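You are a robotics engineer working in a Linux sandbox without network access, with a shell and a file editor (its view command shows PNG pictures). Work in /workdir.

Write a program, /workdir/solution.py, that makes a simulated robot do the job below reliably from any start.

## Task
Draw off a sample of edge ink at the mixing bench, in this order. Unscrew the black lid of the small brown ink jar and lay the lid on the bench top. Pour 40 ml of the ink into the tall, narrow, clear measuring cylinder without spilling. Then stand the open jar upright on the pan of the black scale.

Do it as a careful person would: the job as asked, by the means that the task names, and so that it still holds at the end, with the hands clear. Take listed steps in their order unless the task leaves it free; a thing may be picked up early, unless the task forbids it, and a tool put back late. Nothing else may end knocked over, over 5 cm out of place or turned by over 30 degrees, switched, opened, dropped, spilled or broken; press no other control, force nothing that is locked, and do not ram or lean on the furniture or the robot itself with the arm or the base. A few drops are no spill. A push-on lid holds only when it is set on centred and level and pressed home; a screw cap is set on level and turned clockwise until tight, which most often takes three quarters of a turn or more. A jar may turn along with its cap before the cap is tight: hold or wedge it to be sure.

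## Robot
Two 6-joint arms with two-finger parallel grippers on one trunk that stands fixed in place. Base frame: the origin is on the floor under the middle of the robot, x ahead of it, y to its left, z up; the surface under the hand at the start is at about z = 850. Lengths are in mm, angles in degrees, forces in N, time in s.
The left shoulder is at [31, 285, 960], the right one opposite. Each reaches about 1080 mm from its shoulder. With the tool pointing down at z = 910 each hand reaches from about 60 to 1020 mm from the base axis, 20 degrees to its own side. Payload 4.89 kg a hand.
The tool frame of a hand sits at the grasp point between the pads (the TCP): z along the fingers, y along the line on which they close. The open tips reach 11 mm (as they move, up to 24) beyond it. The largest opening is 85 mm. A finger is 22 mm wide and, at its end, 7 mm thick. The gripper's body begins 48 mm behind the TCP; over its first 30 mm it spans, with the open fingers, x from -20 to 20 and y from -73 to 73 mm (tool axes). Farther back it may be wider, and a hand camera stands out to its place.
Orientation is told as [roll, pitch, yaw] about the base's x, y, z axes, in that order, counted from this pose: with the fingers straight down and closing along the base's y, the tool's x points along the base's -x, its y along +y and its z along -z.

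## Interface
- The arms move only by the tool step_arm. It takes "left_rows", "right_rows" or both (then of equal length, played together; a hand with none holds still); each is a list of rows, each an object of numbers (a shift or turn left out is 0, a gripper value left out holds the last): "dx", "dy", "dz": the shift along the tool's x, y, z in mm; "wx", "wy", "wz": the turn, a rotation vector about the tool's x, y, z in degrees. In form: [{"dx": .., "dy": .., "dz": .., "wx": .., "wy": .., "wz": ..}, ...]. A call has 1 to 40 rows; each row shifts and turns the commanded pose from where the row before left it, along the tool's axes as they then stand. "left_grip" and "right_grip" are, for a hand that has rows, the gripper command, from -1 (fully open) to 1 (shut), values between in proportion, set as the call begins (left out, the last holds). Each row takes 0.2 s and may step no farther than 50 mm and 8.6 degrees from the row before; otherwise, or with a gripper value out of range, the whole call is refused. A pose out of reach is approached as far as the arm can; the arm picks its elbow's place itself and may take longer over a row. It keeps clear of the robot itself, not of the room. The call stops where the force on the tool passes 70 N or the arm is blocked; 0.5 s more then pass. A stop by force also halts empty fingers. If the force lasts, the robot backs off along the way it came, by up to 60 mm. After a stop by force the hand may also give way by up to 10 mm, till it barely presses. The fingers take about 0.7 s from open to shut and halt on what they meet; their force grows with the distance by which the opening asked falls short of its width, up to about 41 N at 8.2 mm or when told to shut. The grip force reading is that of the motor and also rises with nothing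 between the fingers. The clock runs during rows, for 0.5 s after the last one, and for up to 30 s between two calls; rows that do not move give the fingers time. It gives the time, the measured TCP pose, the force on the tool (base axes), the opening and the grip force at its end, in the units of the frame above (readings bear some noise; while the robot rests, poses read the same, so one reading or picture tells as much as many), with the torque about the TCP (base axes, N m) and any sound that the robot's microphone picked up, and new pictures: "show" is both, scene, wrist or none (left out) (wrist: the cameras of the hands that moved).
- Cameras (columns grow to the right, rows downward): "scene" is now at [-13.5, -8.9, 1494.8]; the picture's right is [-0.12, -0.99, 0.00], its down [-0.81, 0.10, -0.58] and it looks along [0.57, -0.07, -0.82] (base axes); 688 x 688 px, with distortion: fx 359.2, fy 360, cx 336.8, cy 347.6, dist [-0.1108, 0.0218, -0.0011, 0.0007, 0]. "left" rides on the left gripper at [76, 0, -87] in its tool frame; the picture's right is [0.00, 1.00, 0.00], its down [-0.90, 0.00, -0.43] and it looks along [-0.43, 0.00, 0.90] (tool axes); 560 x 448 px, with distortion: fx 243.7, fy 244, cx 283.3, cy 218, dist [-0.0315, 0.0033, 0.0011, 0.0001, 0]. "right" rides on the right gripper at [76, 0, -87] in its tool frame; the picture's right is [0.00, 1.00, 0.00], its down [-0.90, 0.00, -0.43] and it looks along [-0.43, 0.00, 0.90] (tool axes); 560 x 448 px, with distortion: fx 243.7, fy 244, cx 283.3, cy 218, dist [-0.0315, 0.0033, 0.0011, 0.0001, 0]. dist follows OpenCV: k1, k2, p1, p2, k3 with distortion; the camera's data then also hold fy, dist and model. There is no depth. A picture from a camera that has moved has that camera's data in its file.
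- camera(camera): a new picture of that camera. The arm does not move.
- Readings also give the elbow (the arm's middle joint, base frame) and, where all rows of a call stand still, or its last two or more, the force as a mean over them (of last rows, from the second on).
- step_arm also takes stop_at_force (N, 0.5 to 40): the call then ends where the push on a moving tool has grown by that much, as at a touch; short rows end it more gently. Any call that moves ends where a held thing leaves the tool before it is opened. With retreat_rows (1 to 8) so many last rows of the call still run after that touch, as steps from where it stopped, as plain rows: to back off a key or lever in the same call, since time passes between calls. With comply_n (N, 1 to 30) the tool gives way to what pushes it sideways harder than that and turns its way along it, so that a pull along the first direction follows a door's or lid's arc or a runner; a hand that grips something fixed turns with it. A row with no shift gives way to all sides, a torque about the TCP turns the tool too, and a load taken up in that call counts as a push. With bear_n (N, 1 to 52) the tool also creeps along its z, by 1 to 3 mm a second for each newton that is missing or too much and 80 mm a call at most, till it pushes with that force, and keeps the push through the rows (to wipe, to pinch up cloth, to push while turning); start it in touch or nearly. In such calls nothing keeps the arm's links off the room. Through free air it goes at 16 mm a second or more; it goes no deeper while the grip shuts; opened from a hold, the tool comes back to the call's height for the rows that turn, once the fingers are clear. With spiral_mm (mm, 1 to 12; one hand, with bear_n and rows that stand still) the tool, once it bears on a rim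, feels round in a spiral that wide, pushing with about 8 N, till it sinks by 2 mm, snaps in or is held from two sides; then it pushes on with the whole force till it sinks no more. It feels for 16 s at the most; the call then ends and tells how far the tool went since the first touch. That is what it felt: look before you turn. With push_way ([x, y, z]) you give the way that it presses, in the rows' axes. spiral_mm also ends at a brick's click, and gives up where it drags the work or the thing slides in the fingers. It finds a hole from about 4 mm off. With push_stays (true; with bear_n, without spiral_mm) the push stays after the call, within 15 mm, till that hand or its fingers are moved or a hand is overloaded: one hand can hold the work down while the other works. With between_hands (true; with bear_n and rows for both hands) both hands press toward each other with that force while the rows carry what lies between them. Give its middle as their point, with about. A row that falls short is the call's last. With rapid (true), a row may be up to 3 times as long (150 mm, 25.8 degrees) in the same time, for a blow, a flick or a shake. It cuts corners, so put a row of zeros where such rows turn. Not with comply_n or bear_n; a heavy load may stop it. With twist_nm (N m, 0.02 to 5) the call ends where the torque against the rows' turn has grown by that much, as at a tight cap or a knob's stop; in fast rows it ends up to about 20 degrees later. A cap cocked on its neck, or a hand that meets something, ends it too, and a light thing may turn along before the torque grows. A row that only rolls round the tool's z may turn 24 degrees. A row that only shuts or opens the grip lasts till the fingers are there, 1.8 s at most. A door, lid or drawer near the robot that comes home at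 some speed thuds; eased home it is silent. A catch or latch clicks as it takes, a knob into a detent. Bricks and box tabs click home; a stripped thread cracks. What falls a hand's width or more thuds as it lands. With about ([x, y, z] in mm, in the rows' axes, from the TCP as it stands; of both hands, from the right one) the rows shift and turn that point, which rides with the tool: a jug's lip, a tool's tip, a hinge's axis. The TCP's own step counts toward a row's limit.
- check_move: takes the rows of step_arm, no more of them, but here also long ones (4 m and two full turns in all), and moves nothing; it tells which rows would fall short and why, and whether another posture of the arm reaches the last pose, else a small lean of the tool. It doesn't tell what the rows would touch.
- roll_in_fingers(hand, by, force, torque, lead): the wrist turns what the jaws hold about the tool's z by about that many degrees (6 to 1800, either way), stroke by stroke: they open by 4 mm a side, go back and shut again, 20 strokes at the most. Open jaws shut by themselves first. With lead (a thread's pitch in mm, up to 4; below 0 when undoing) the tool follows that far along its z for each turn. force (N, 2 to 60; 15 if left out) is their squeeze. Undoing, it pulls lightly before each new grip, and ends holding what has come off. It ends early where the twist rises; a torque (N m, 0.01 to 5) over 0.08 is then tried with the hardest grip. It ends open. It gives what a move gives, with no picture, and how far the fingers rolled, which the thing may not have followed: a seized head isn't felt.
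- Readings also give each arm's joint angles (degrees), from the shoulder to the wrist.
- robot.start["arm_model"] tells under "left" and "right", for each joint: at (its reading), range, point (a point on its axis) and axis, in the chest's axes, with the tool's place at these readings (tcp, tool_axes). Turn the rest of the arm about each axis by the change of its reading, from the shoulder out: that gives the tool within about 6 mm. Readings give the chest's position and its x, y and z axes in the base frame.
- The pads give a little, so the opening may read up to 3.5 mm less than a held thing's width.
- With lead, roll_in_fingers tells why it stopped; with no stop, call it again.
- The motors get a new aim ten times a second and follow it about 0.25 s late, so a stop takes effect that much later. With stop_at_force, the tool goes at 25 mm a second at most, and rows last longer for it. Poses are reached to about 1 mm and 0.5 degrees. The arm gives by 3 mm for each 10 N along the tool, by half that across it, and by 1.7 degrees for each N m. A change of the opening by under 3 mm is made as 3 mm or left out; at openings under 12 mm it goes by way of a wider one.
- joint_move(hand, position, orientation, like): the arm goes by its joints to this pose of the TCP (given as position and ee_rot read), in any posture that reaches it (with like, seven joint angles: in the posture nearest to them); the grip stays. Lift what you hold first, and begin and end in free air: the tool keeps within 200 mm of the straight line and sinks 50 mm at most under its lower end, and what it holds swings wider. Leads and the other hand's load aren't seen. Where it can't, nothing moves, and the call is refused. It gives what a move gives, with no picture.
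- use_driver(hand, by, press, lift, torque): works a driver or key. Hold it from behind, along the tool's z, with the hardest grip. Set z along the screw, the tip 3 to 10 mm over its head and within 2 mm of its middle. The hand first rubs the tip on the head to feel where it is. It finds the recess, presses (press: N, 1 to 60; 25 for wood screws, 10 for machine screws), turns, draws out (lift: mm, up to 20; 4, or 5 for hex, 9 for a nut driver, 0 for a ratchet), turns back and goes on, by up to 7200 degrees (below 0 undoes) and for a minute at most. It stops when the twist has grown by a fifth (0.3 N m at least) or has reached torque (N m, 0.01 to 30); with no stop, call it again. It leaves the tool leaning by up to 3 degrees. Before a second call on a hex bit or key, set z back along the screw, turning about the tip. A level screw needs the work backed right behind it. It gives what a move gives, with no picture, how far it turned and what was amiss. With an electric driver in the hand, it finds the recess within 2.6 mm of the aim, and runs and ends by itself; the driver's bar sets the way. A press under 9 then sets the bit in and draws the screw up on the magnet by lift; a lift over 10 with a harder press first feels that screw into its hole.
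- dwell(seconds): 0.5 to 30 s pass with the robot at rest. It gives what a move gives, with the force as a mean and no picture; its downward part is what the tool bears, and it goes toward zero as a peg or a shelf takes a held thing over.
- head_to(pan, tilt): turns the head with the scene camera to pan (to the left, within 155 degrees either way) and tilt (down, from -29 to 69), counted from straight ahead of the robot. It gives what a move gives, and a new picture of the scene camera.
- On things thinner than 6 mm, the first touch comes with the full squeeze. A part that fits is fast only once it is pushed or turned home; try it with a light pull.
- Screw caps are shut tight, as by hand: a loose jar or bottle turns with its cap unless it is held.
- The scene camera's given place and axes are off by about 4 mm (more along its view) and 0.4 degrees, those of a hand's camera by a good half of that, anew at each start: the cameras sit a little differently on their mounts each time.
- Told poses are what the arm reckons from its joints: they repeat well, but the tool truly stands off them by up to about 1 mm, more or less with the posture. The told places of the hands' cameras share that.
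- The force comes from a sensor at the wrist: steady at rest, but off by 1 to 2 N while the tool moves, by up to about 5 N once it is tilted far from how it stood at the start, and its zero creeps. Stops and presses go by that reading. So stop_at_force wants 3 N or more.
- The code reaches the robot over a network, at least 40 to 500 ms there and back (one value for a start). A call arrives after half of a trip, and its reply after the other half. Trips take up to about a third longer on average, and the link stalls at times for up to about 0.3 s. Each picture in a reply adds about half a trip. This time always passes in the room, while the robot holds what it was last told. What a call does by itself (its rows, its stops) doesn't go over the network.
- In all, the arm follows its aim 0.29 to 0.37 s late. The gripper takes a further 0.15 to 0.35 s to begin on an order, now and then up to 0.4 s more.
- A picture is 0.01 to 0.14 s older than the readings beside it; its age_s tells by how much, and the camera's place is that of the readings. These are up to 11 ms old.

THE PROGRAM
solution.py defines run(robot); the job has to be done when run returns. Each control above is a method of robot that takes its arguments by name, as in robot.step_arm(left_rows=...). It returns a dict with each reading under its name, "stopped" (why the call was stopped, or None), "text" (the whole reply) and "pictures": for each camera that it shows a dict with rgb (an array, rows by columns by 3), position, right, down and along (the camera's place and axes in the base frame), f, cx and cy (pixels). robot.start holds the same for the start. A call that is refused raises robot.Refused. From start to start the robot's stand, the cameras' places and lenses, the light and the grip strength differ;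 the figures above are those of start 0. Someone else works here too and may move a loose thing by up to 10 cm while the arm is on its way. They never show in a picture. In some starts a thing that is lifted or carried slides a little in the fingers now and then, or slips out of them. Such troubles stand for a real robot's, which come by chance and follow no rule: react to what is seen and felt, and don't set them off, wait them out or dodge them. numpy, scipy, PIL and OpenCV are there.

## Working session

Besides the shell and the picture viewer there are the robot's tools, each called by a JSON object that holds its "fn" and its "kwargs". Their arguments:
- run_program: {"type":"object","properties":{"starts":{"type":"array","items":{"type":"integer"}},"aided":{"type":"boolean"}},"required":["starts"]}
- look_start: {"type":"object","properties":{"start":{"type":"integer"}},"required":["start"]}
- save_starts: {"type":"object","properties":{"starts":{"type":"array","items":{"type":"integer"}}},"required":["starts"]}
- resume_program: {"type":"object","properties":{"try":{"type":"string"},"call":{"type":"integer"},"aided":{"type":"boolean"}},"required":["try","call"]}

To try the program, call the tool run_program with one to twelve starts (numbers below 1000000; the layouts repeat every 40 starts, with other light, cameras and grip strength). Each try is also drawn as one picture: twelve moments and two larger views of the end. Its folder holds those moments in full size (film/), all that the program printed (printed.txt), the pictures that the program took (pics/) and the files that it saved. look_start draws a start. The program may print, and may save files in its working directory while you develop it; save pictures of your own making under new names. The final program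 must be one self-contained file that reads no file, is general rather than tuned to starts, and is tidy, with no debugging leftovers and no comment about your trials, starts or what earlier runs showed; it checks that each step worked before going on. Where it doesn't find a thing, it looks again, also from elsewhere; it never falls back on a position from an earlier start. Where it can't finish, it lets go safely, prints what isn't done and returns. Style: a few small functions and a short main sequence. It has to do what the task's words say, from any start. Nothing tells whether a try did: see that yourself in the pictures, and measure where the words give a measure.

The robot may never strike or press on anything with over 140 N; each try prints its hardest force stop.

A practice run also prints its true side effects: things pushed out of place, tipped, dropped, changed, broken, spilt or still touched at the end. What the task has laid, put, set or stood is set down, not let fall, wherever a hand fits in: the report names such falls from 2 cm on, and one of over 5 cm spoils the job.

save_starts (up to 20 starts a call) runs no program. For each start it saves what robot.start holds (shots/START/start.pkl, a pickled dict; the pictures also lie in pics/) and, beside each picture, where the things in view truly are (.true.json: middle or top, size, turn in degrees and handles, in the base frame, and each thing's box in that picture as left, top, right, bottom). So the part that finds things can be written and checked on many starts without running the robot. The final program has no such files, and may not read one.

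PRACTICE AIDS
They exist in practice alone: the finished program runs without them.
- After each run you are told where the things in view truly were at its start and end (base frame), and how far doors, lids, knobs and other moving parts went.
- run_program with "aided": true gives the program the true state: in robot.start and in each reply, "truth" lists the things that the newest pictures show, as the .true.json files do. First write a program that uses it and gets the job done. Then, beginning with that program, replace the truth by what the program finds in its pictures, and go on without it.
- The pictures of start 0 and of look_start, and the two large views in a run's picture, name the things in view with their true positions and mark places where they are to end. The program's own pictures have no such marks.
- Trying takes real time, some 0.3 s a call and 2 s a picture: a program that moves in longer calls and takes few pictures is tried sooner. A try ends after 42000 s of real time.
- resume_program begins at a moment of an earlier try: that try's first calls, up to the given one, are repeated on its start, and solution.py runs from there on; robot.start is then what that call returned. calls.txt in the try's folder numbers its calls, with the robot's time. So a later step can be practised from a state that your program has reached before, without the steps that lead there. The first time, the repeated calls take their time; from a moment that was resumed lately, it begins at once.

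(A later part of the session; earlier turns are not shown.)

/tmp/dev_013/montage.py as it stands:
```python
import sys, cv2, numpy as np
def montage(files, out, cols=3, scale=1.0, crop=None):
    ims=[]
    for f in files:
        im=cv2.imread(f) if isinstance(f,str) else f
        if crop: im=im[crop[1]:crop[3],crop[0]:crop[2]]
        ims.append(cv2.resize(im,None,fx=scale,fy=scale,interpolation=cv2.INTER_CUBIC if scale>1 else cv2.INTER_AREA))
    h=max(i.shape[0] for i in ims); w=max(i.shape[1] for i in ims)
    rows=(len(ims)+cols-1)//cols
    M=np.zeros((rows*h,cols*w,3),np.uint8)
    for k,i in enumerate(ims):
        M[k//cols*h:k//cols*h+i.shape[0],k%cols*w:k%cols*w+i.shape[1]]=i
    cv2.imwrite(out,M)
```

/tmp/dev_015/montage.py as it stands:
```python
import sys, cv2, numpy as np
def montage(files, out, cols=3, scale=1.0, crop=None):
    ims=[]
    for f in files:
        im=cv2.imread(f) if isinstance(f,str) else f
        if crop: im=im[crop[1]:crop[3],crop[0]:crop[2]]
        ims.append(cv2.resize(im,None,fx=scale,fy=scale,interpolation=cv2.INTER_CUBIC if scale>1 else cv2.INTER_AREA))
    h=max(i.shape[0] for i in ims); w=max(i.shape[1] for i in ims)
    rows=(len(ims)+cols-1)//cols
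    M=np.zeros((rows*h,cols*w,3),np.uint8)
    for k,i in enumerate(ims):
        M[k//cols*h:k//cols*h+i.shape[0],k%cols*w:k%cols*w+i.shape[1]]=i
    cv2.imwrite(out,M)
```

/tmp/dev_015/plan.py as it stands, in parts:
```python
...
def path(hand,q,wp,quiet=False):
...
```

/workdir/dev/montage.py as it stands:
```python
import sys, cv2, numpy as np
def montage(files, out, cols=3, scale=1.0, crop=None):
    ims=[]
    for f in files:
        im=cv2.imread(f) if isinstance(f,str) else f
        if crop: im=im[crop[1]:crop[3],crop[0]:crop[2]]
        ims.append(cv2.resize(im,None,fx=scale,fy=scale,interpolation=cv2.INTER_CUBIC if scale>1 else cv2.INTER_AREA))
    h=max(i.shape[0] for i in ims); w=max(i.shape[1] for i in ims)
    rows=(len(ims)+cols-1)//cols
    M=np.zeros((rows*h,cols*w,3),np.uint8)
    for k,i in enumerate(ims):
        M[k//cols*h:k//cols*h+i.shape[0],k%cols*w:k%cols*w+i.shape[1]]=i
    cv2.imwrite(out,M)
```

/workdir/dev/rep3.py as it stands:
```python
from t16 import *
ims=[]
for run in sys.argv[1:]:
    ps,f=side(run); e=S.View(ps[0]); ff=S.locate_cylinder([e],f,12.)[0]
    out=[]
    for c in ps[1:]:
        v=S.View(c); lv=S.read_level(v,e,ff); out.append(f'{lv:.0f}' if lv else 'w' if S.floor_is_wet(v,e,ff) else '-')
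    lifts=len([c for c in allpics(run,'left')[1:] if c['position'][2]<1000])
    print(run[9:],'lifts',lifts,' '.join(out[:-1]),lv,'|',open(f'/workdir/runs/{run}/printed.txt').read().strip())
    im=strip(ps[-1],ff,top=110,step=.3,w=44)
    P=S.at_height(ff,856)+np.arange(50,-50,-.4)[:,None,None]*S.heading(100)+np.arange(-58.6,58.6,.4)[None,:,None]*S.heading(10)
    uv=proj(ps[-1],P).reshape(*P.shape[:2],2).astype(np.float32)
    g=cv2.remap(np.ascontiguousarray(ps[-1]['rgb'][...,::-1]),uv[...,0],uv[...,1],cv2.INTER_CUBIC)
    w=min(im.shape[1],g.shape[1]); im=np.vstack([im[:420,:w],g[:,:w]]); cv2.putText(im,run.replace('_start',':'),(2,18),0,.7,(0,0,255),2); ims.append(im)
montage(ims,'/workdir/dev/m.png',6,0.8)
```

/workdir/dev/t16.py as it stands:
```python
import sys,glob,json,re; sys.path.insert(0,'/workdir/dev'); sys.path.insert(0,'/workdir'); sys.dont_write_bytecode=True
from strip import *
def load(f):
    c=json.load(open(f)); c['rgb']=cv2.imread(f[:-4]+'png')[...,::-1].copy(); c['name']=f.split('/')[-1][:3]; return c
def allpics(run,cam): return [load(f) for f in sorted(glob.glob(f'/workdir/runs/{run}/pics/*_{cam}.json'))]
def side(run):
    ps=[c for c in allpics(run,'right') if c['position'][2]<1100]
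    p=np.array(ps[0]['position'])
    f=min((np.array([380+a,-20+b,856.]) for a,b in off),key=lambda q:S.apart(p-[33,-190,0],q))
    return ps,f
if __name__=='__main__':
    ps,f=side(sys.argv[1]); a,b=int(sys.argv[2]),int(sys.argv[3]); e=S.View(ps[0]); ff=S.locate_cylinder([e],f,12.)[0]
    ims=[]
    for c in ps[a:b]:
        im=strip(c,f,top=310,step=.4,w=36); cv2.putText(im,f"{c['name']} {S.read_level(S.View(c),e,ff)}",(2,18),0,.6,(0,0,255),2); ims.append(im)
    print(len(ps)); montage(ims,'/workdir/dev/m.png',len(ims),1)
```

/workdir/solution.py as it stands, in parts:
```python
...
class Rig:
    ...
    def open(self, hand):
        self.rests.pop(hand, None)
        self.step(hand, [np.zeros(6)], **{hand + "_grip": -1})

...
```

```bash
cd /workdir/dev; python rep3.py $(cd ../runs; ls -d 019_*); python - <<'E'
import sys,glob; sys.dont_write_bytecode=True
import cv2
from montage import montage
ims=[]
for d in sorted(glob.glob('/workdir/runs/019_*')):
    im=cv2.imread(sorted(glob.glob(d+'/pics/*_left.png'))[-1])[40:360,100:480].copy(); cv2.putText(im,d[-2:],(4,22),0,.8,(0,0,255),2); ims.append(im)
montage(ims,'/workdir/dev/m2.png',4,0.95)
E
```

```text
37 lifts 1 - - - 4 7 12 17 21 26 31 35 37 39 42 44 43.75 | Poured: 40.0 ml.
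38 lifts 1 - - - 8 19 23 27 32 36 39 42 45 45.0 | Poured: 41.2 ml.
39 lifts 1 - - - - w 6 6 9 11 14 19 22 25 28 30 33 35 38 40 42 42 42.25 | Poured: 38.5 ml.
54 lifts 2 - - - - w 4 4 6 8 11 13 17 19 22 25 28 30 33 36 38 40 42 44 43.5 | Poured: 40.0 ml.
55 lifts 1 - - - w 8 12 16 20 23 28 30 32 34 36 39 40 42 43 43.0 | Poured: 39.2 ml.
56 lifts 1 - - - - - 6 15 20 22 25 27 30 32 35 36 38 40 40 42 43 40.5 | Poured: 39.5 ml.
58 lifts 1 - - - w 9 11 16 20 25 28 32 35 37 39 42 43 40.0 | Poured: 39.0 ml.
59 lifts 1 - - - w w 8 9 12 15 20 21 24 27 29 31 33 35 36 38 39 40 42 43 45 41.75 | Poured: 41.0 ml.
60 lifts 1 - - - - w 4 6 9 13 15 18 23 26 28 31 33 34 36 38 39 41 42 43 45 44.75 | Poured: 41.0 ml.
61 lifts 1 - - - - w 4 6 10 16 21 27 30 34 36 39 42 44 43.75 | Poured: 40.0 ml.
81 lifts 1 - - - w 7 10 13 17 20 24 26 28 31 33 35 36 38 40 42 42 44 45 45.25 | Poured: 41.5 ml.
84 lifts 1 - - - - - 8 16 19 22 24 27 30 32 35 36 38 39 40 42 44 43.75 | Poured: 40.0 ml.
```

View /workdir/dev/m.png

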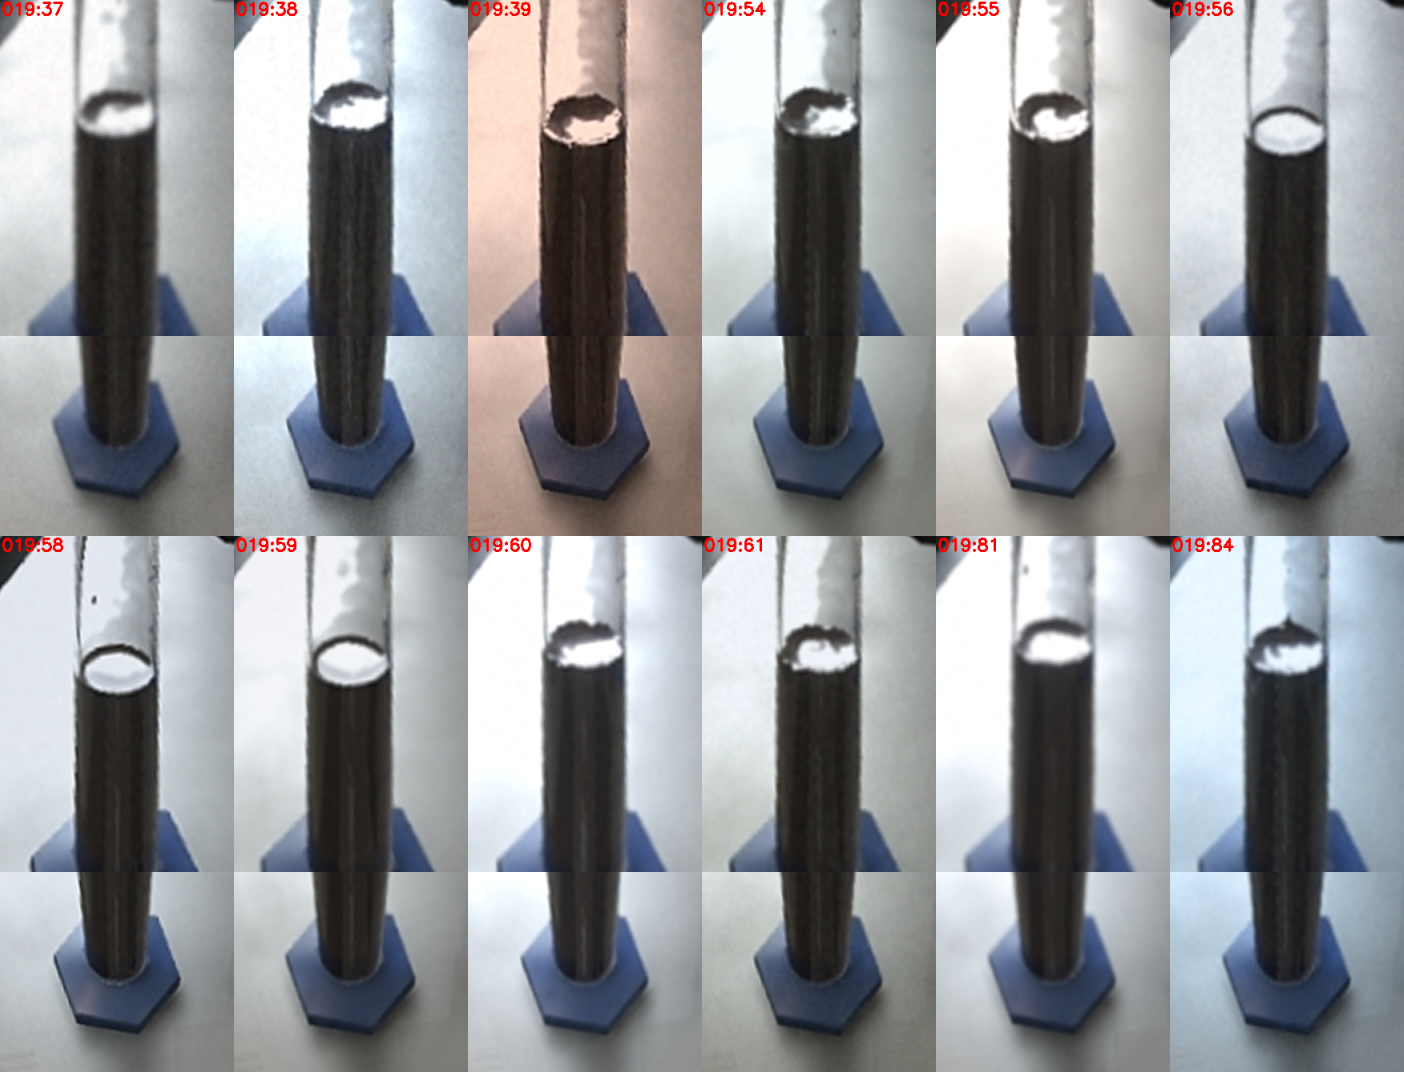

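View /workdir/dev/m2.png

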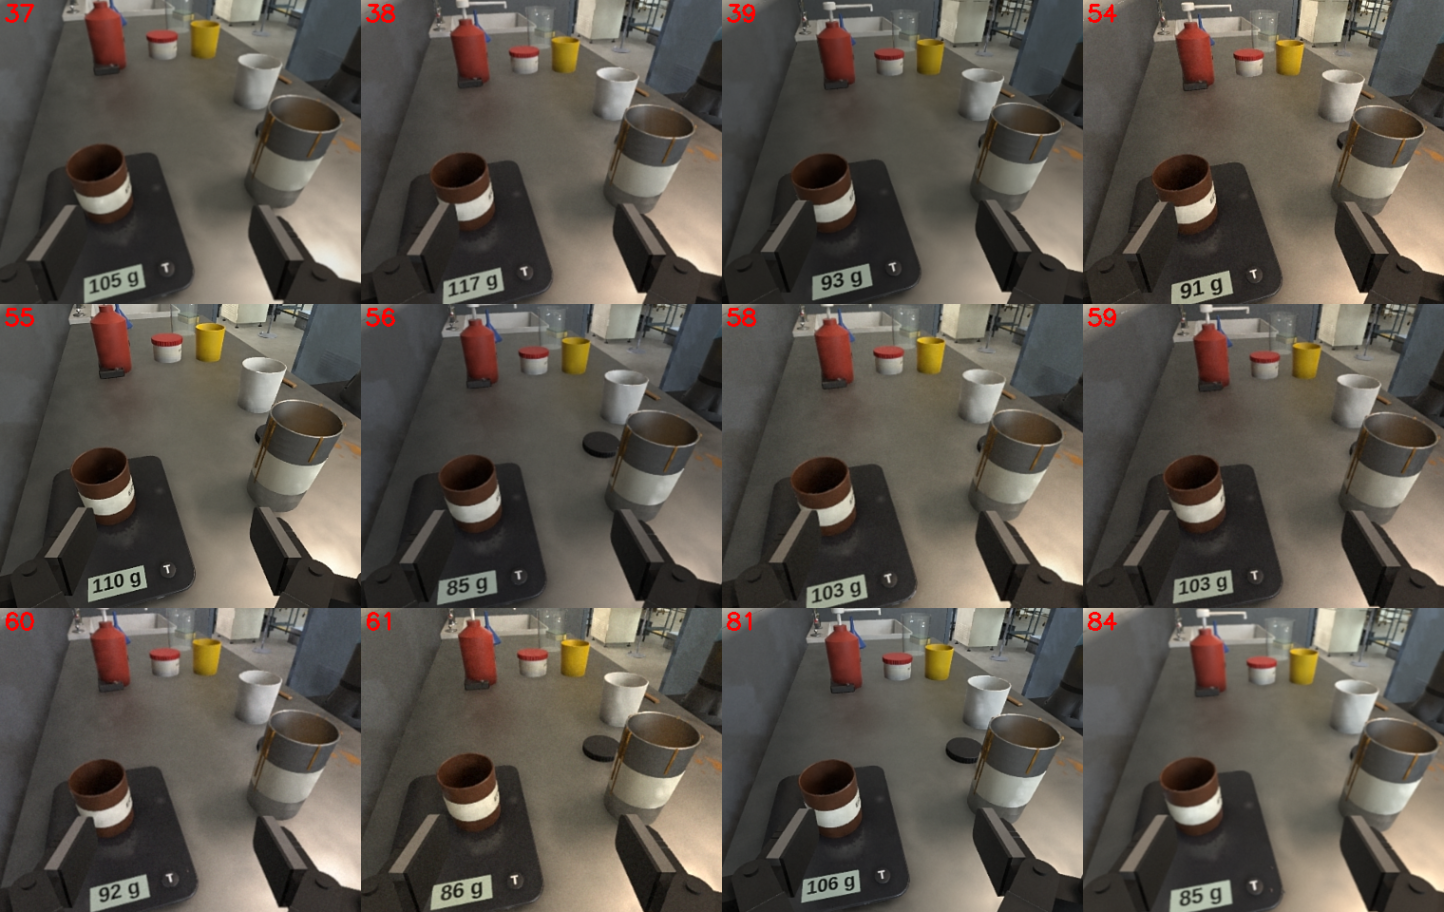

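```bash
cd /workdir; cmp solution.py dev/solution_018.py && cmp solution.py runs/019_start84/solution.py && echo same; grep -n -E "open\(['\"]|pickle|truth|imwrite|import |print\(" solution.py; python - <<'E'
import sys,glob,json; sys.path.insert(0,'dev'); sys.dont_write_bytecode=True
import cv2
from montage import montage
ims=[]
for run in ('018_start33','019_start54'):
    fs=sorted(glob.glob(f'runs/{run}/pics/*.json'))
    lows=[i for i,f in enumerate(fs) if f.endswith('left.json') and json.load(open(f))['position'][2]<1000]
    for i in (lows[0],lows[0]+1,lows[1]):
        im=cv2.imread(fs[i][:-4]+'png'); cv2.putText(im,run+' '+fs[i].split('/')[-1][:-5],(5,20),0,.7,(0,0,255),2); ims.append(im); print(fs[i],json.load(open(fs[i]))['position'])
montage(ims,'dev/m.png',3,0.8)
E
```

```text
same
6:from functools import partial
8:import cv2
9:import numpy as np
10:from scipy.ndimage import distance_transform_edt, gaussian_filter, map_coordinates
11:from scipy.optimize import minimize
12:from scipy.spatial.transform import Rotation
367:    rig.open("left")
402:        rig.open("right")
539:    print(f"{'Too much' if gauge.amount > SAMPLE_ML + 4 else 'Poured'}: {gauge.amount:.1f} ml.")
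624:        print(f"Not done: {'; '.join(to_do)} ({trouble}).")
629:                print(f"The {hand} hand stays where it is ({trouble}).")
runs/018_start33/pics/059_left.json [304.2, 228.5, 980.6]
runs/018_start33/pics/067_right.json [274.0, -10.5, 1242.1]
runs/018_start33/pics/075_left.json [315.7, 230.9, 981.1]
runs/019_start54/pics/059_left.json [303.0, 227.0, 981.1]
runs/019_start54/pics/067_right.json [266.6, -12.6, 1241.9]
runs/019_start54/pics/075_left.json [299.8, 239.2, 981.1]
```

View /workdir/dev/m.png

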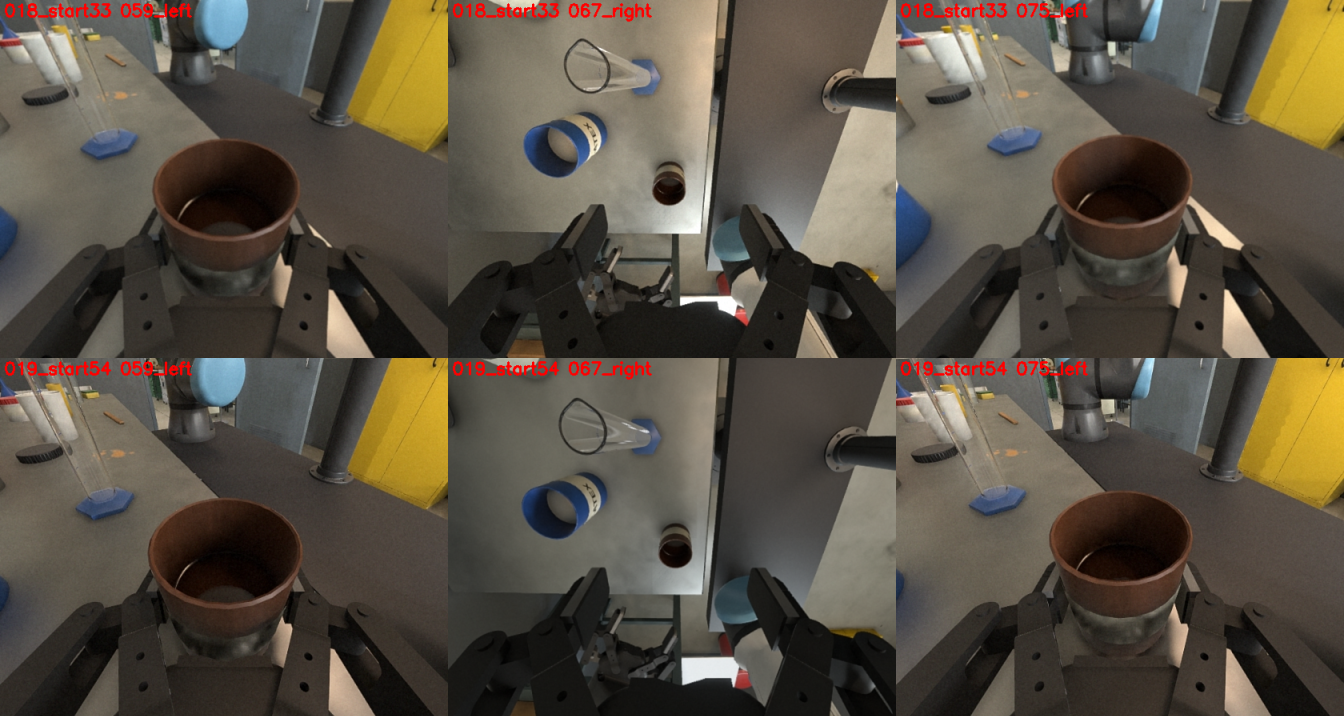

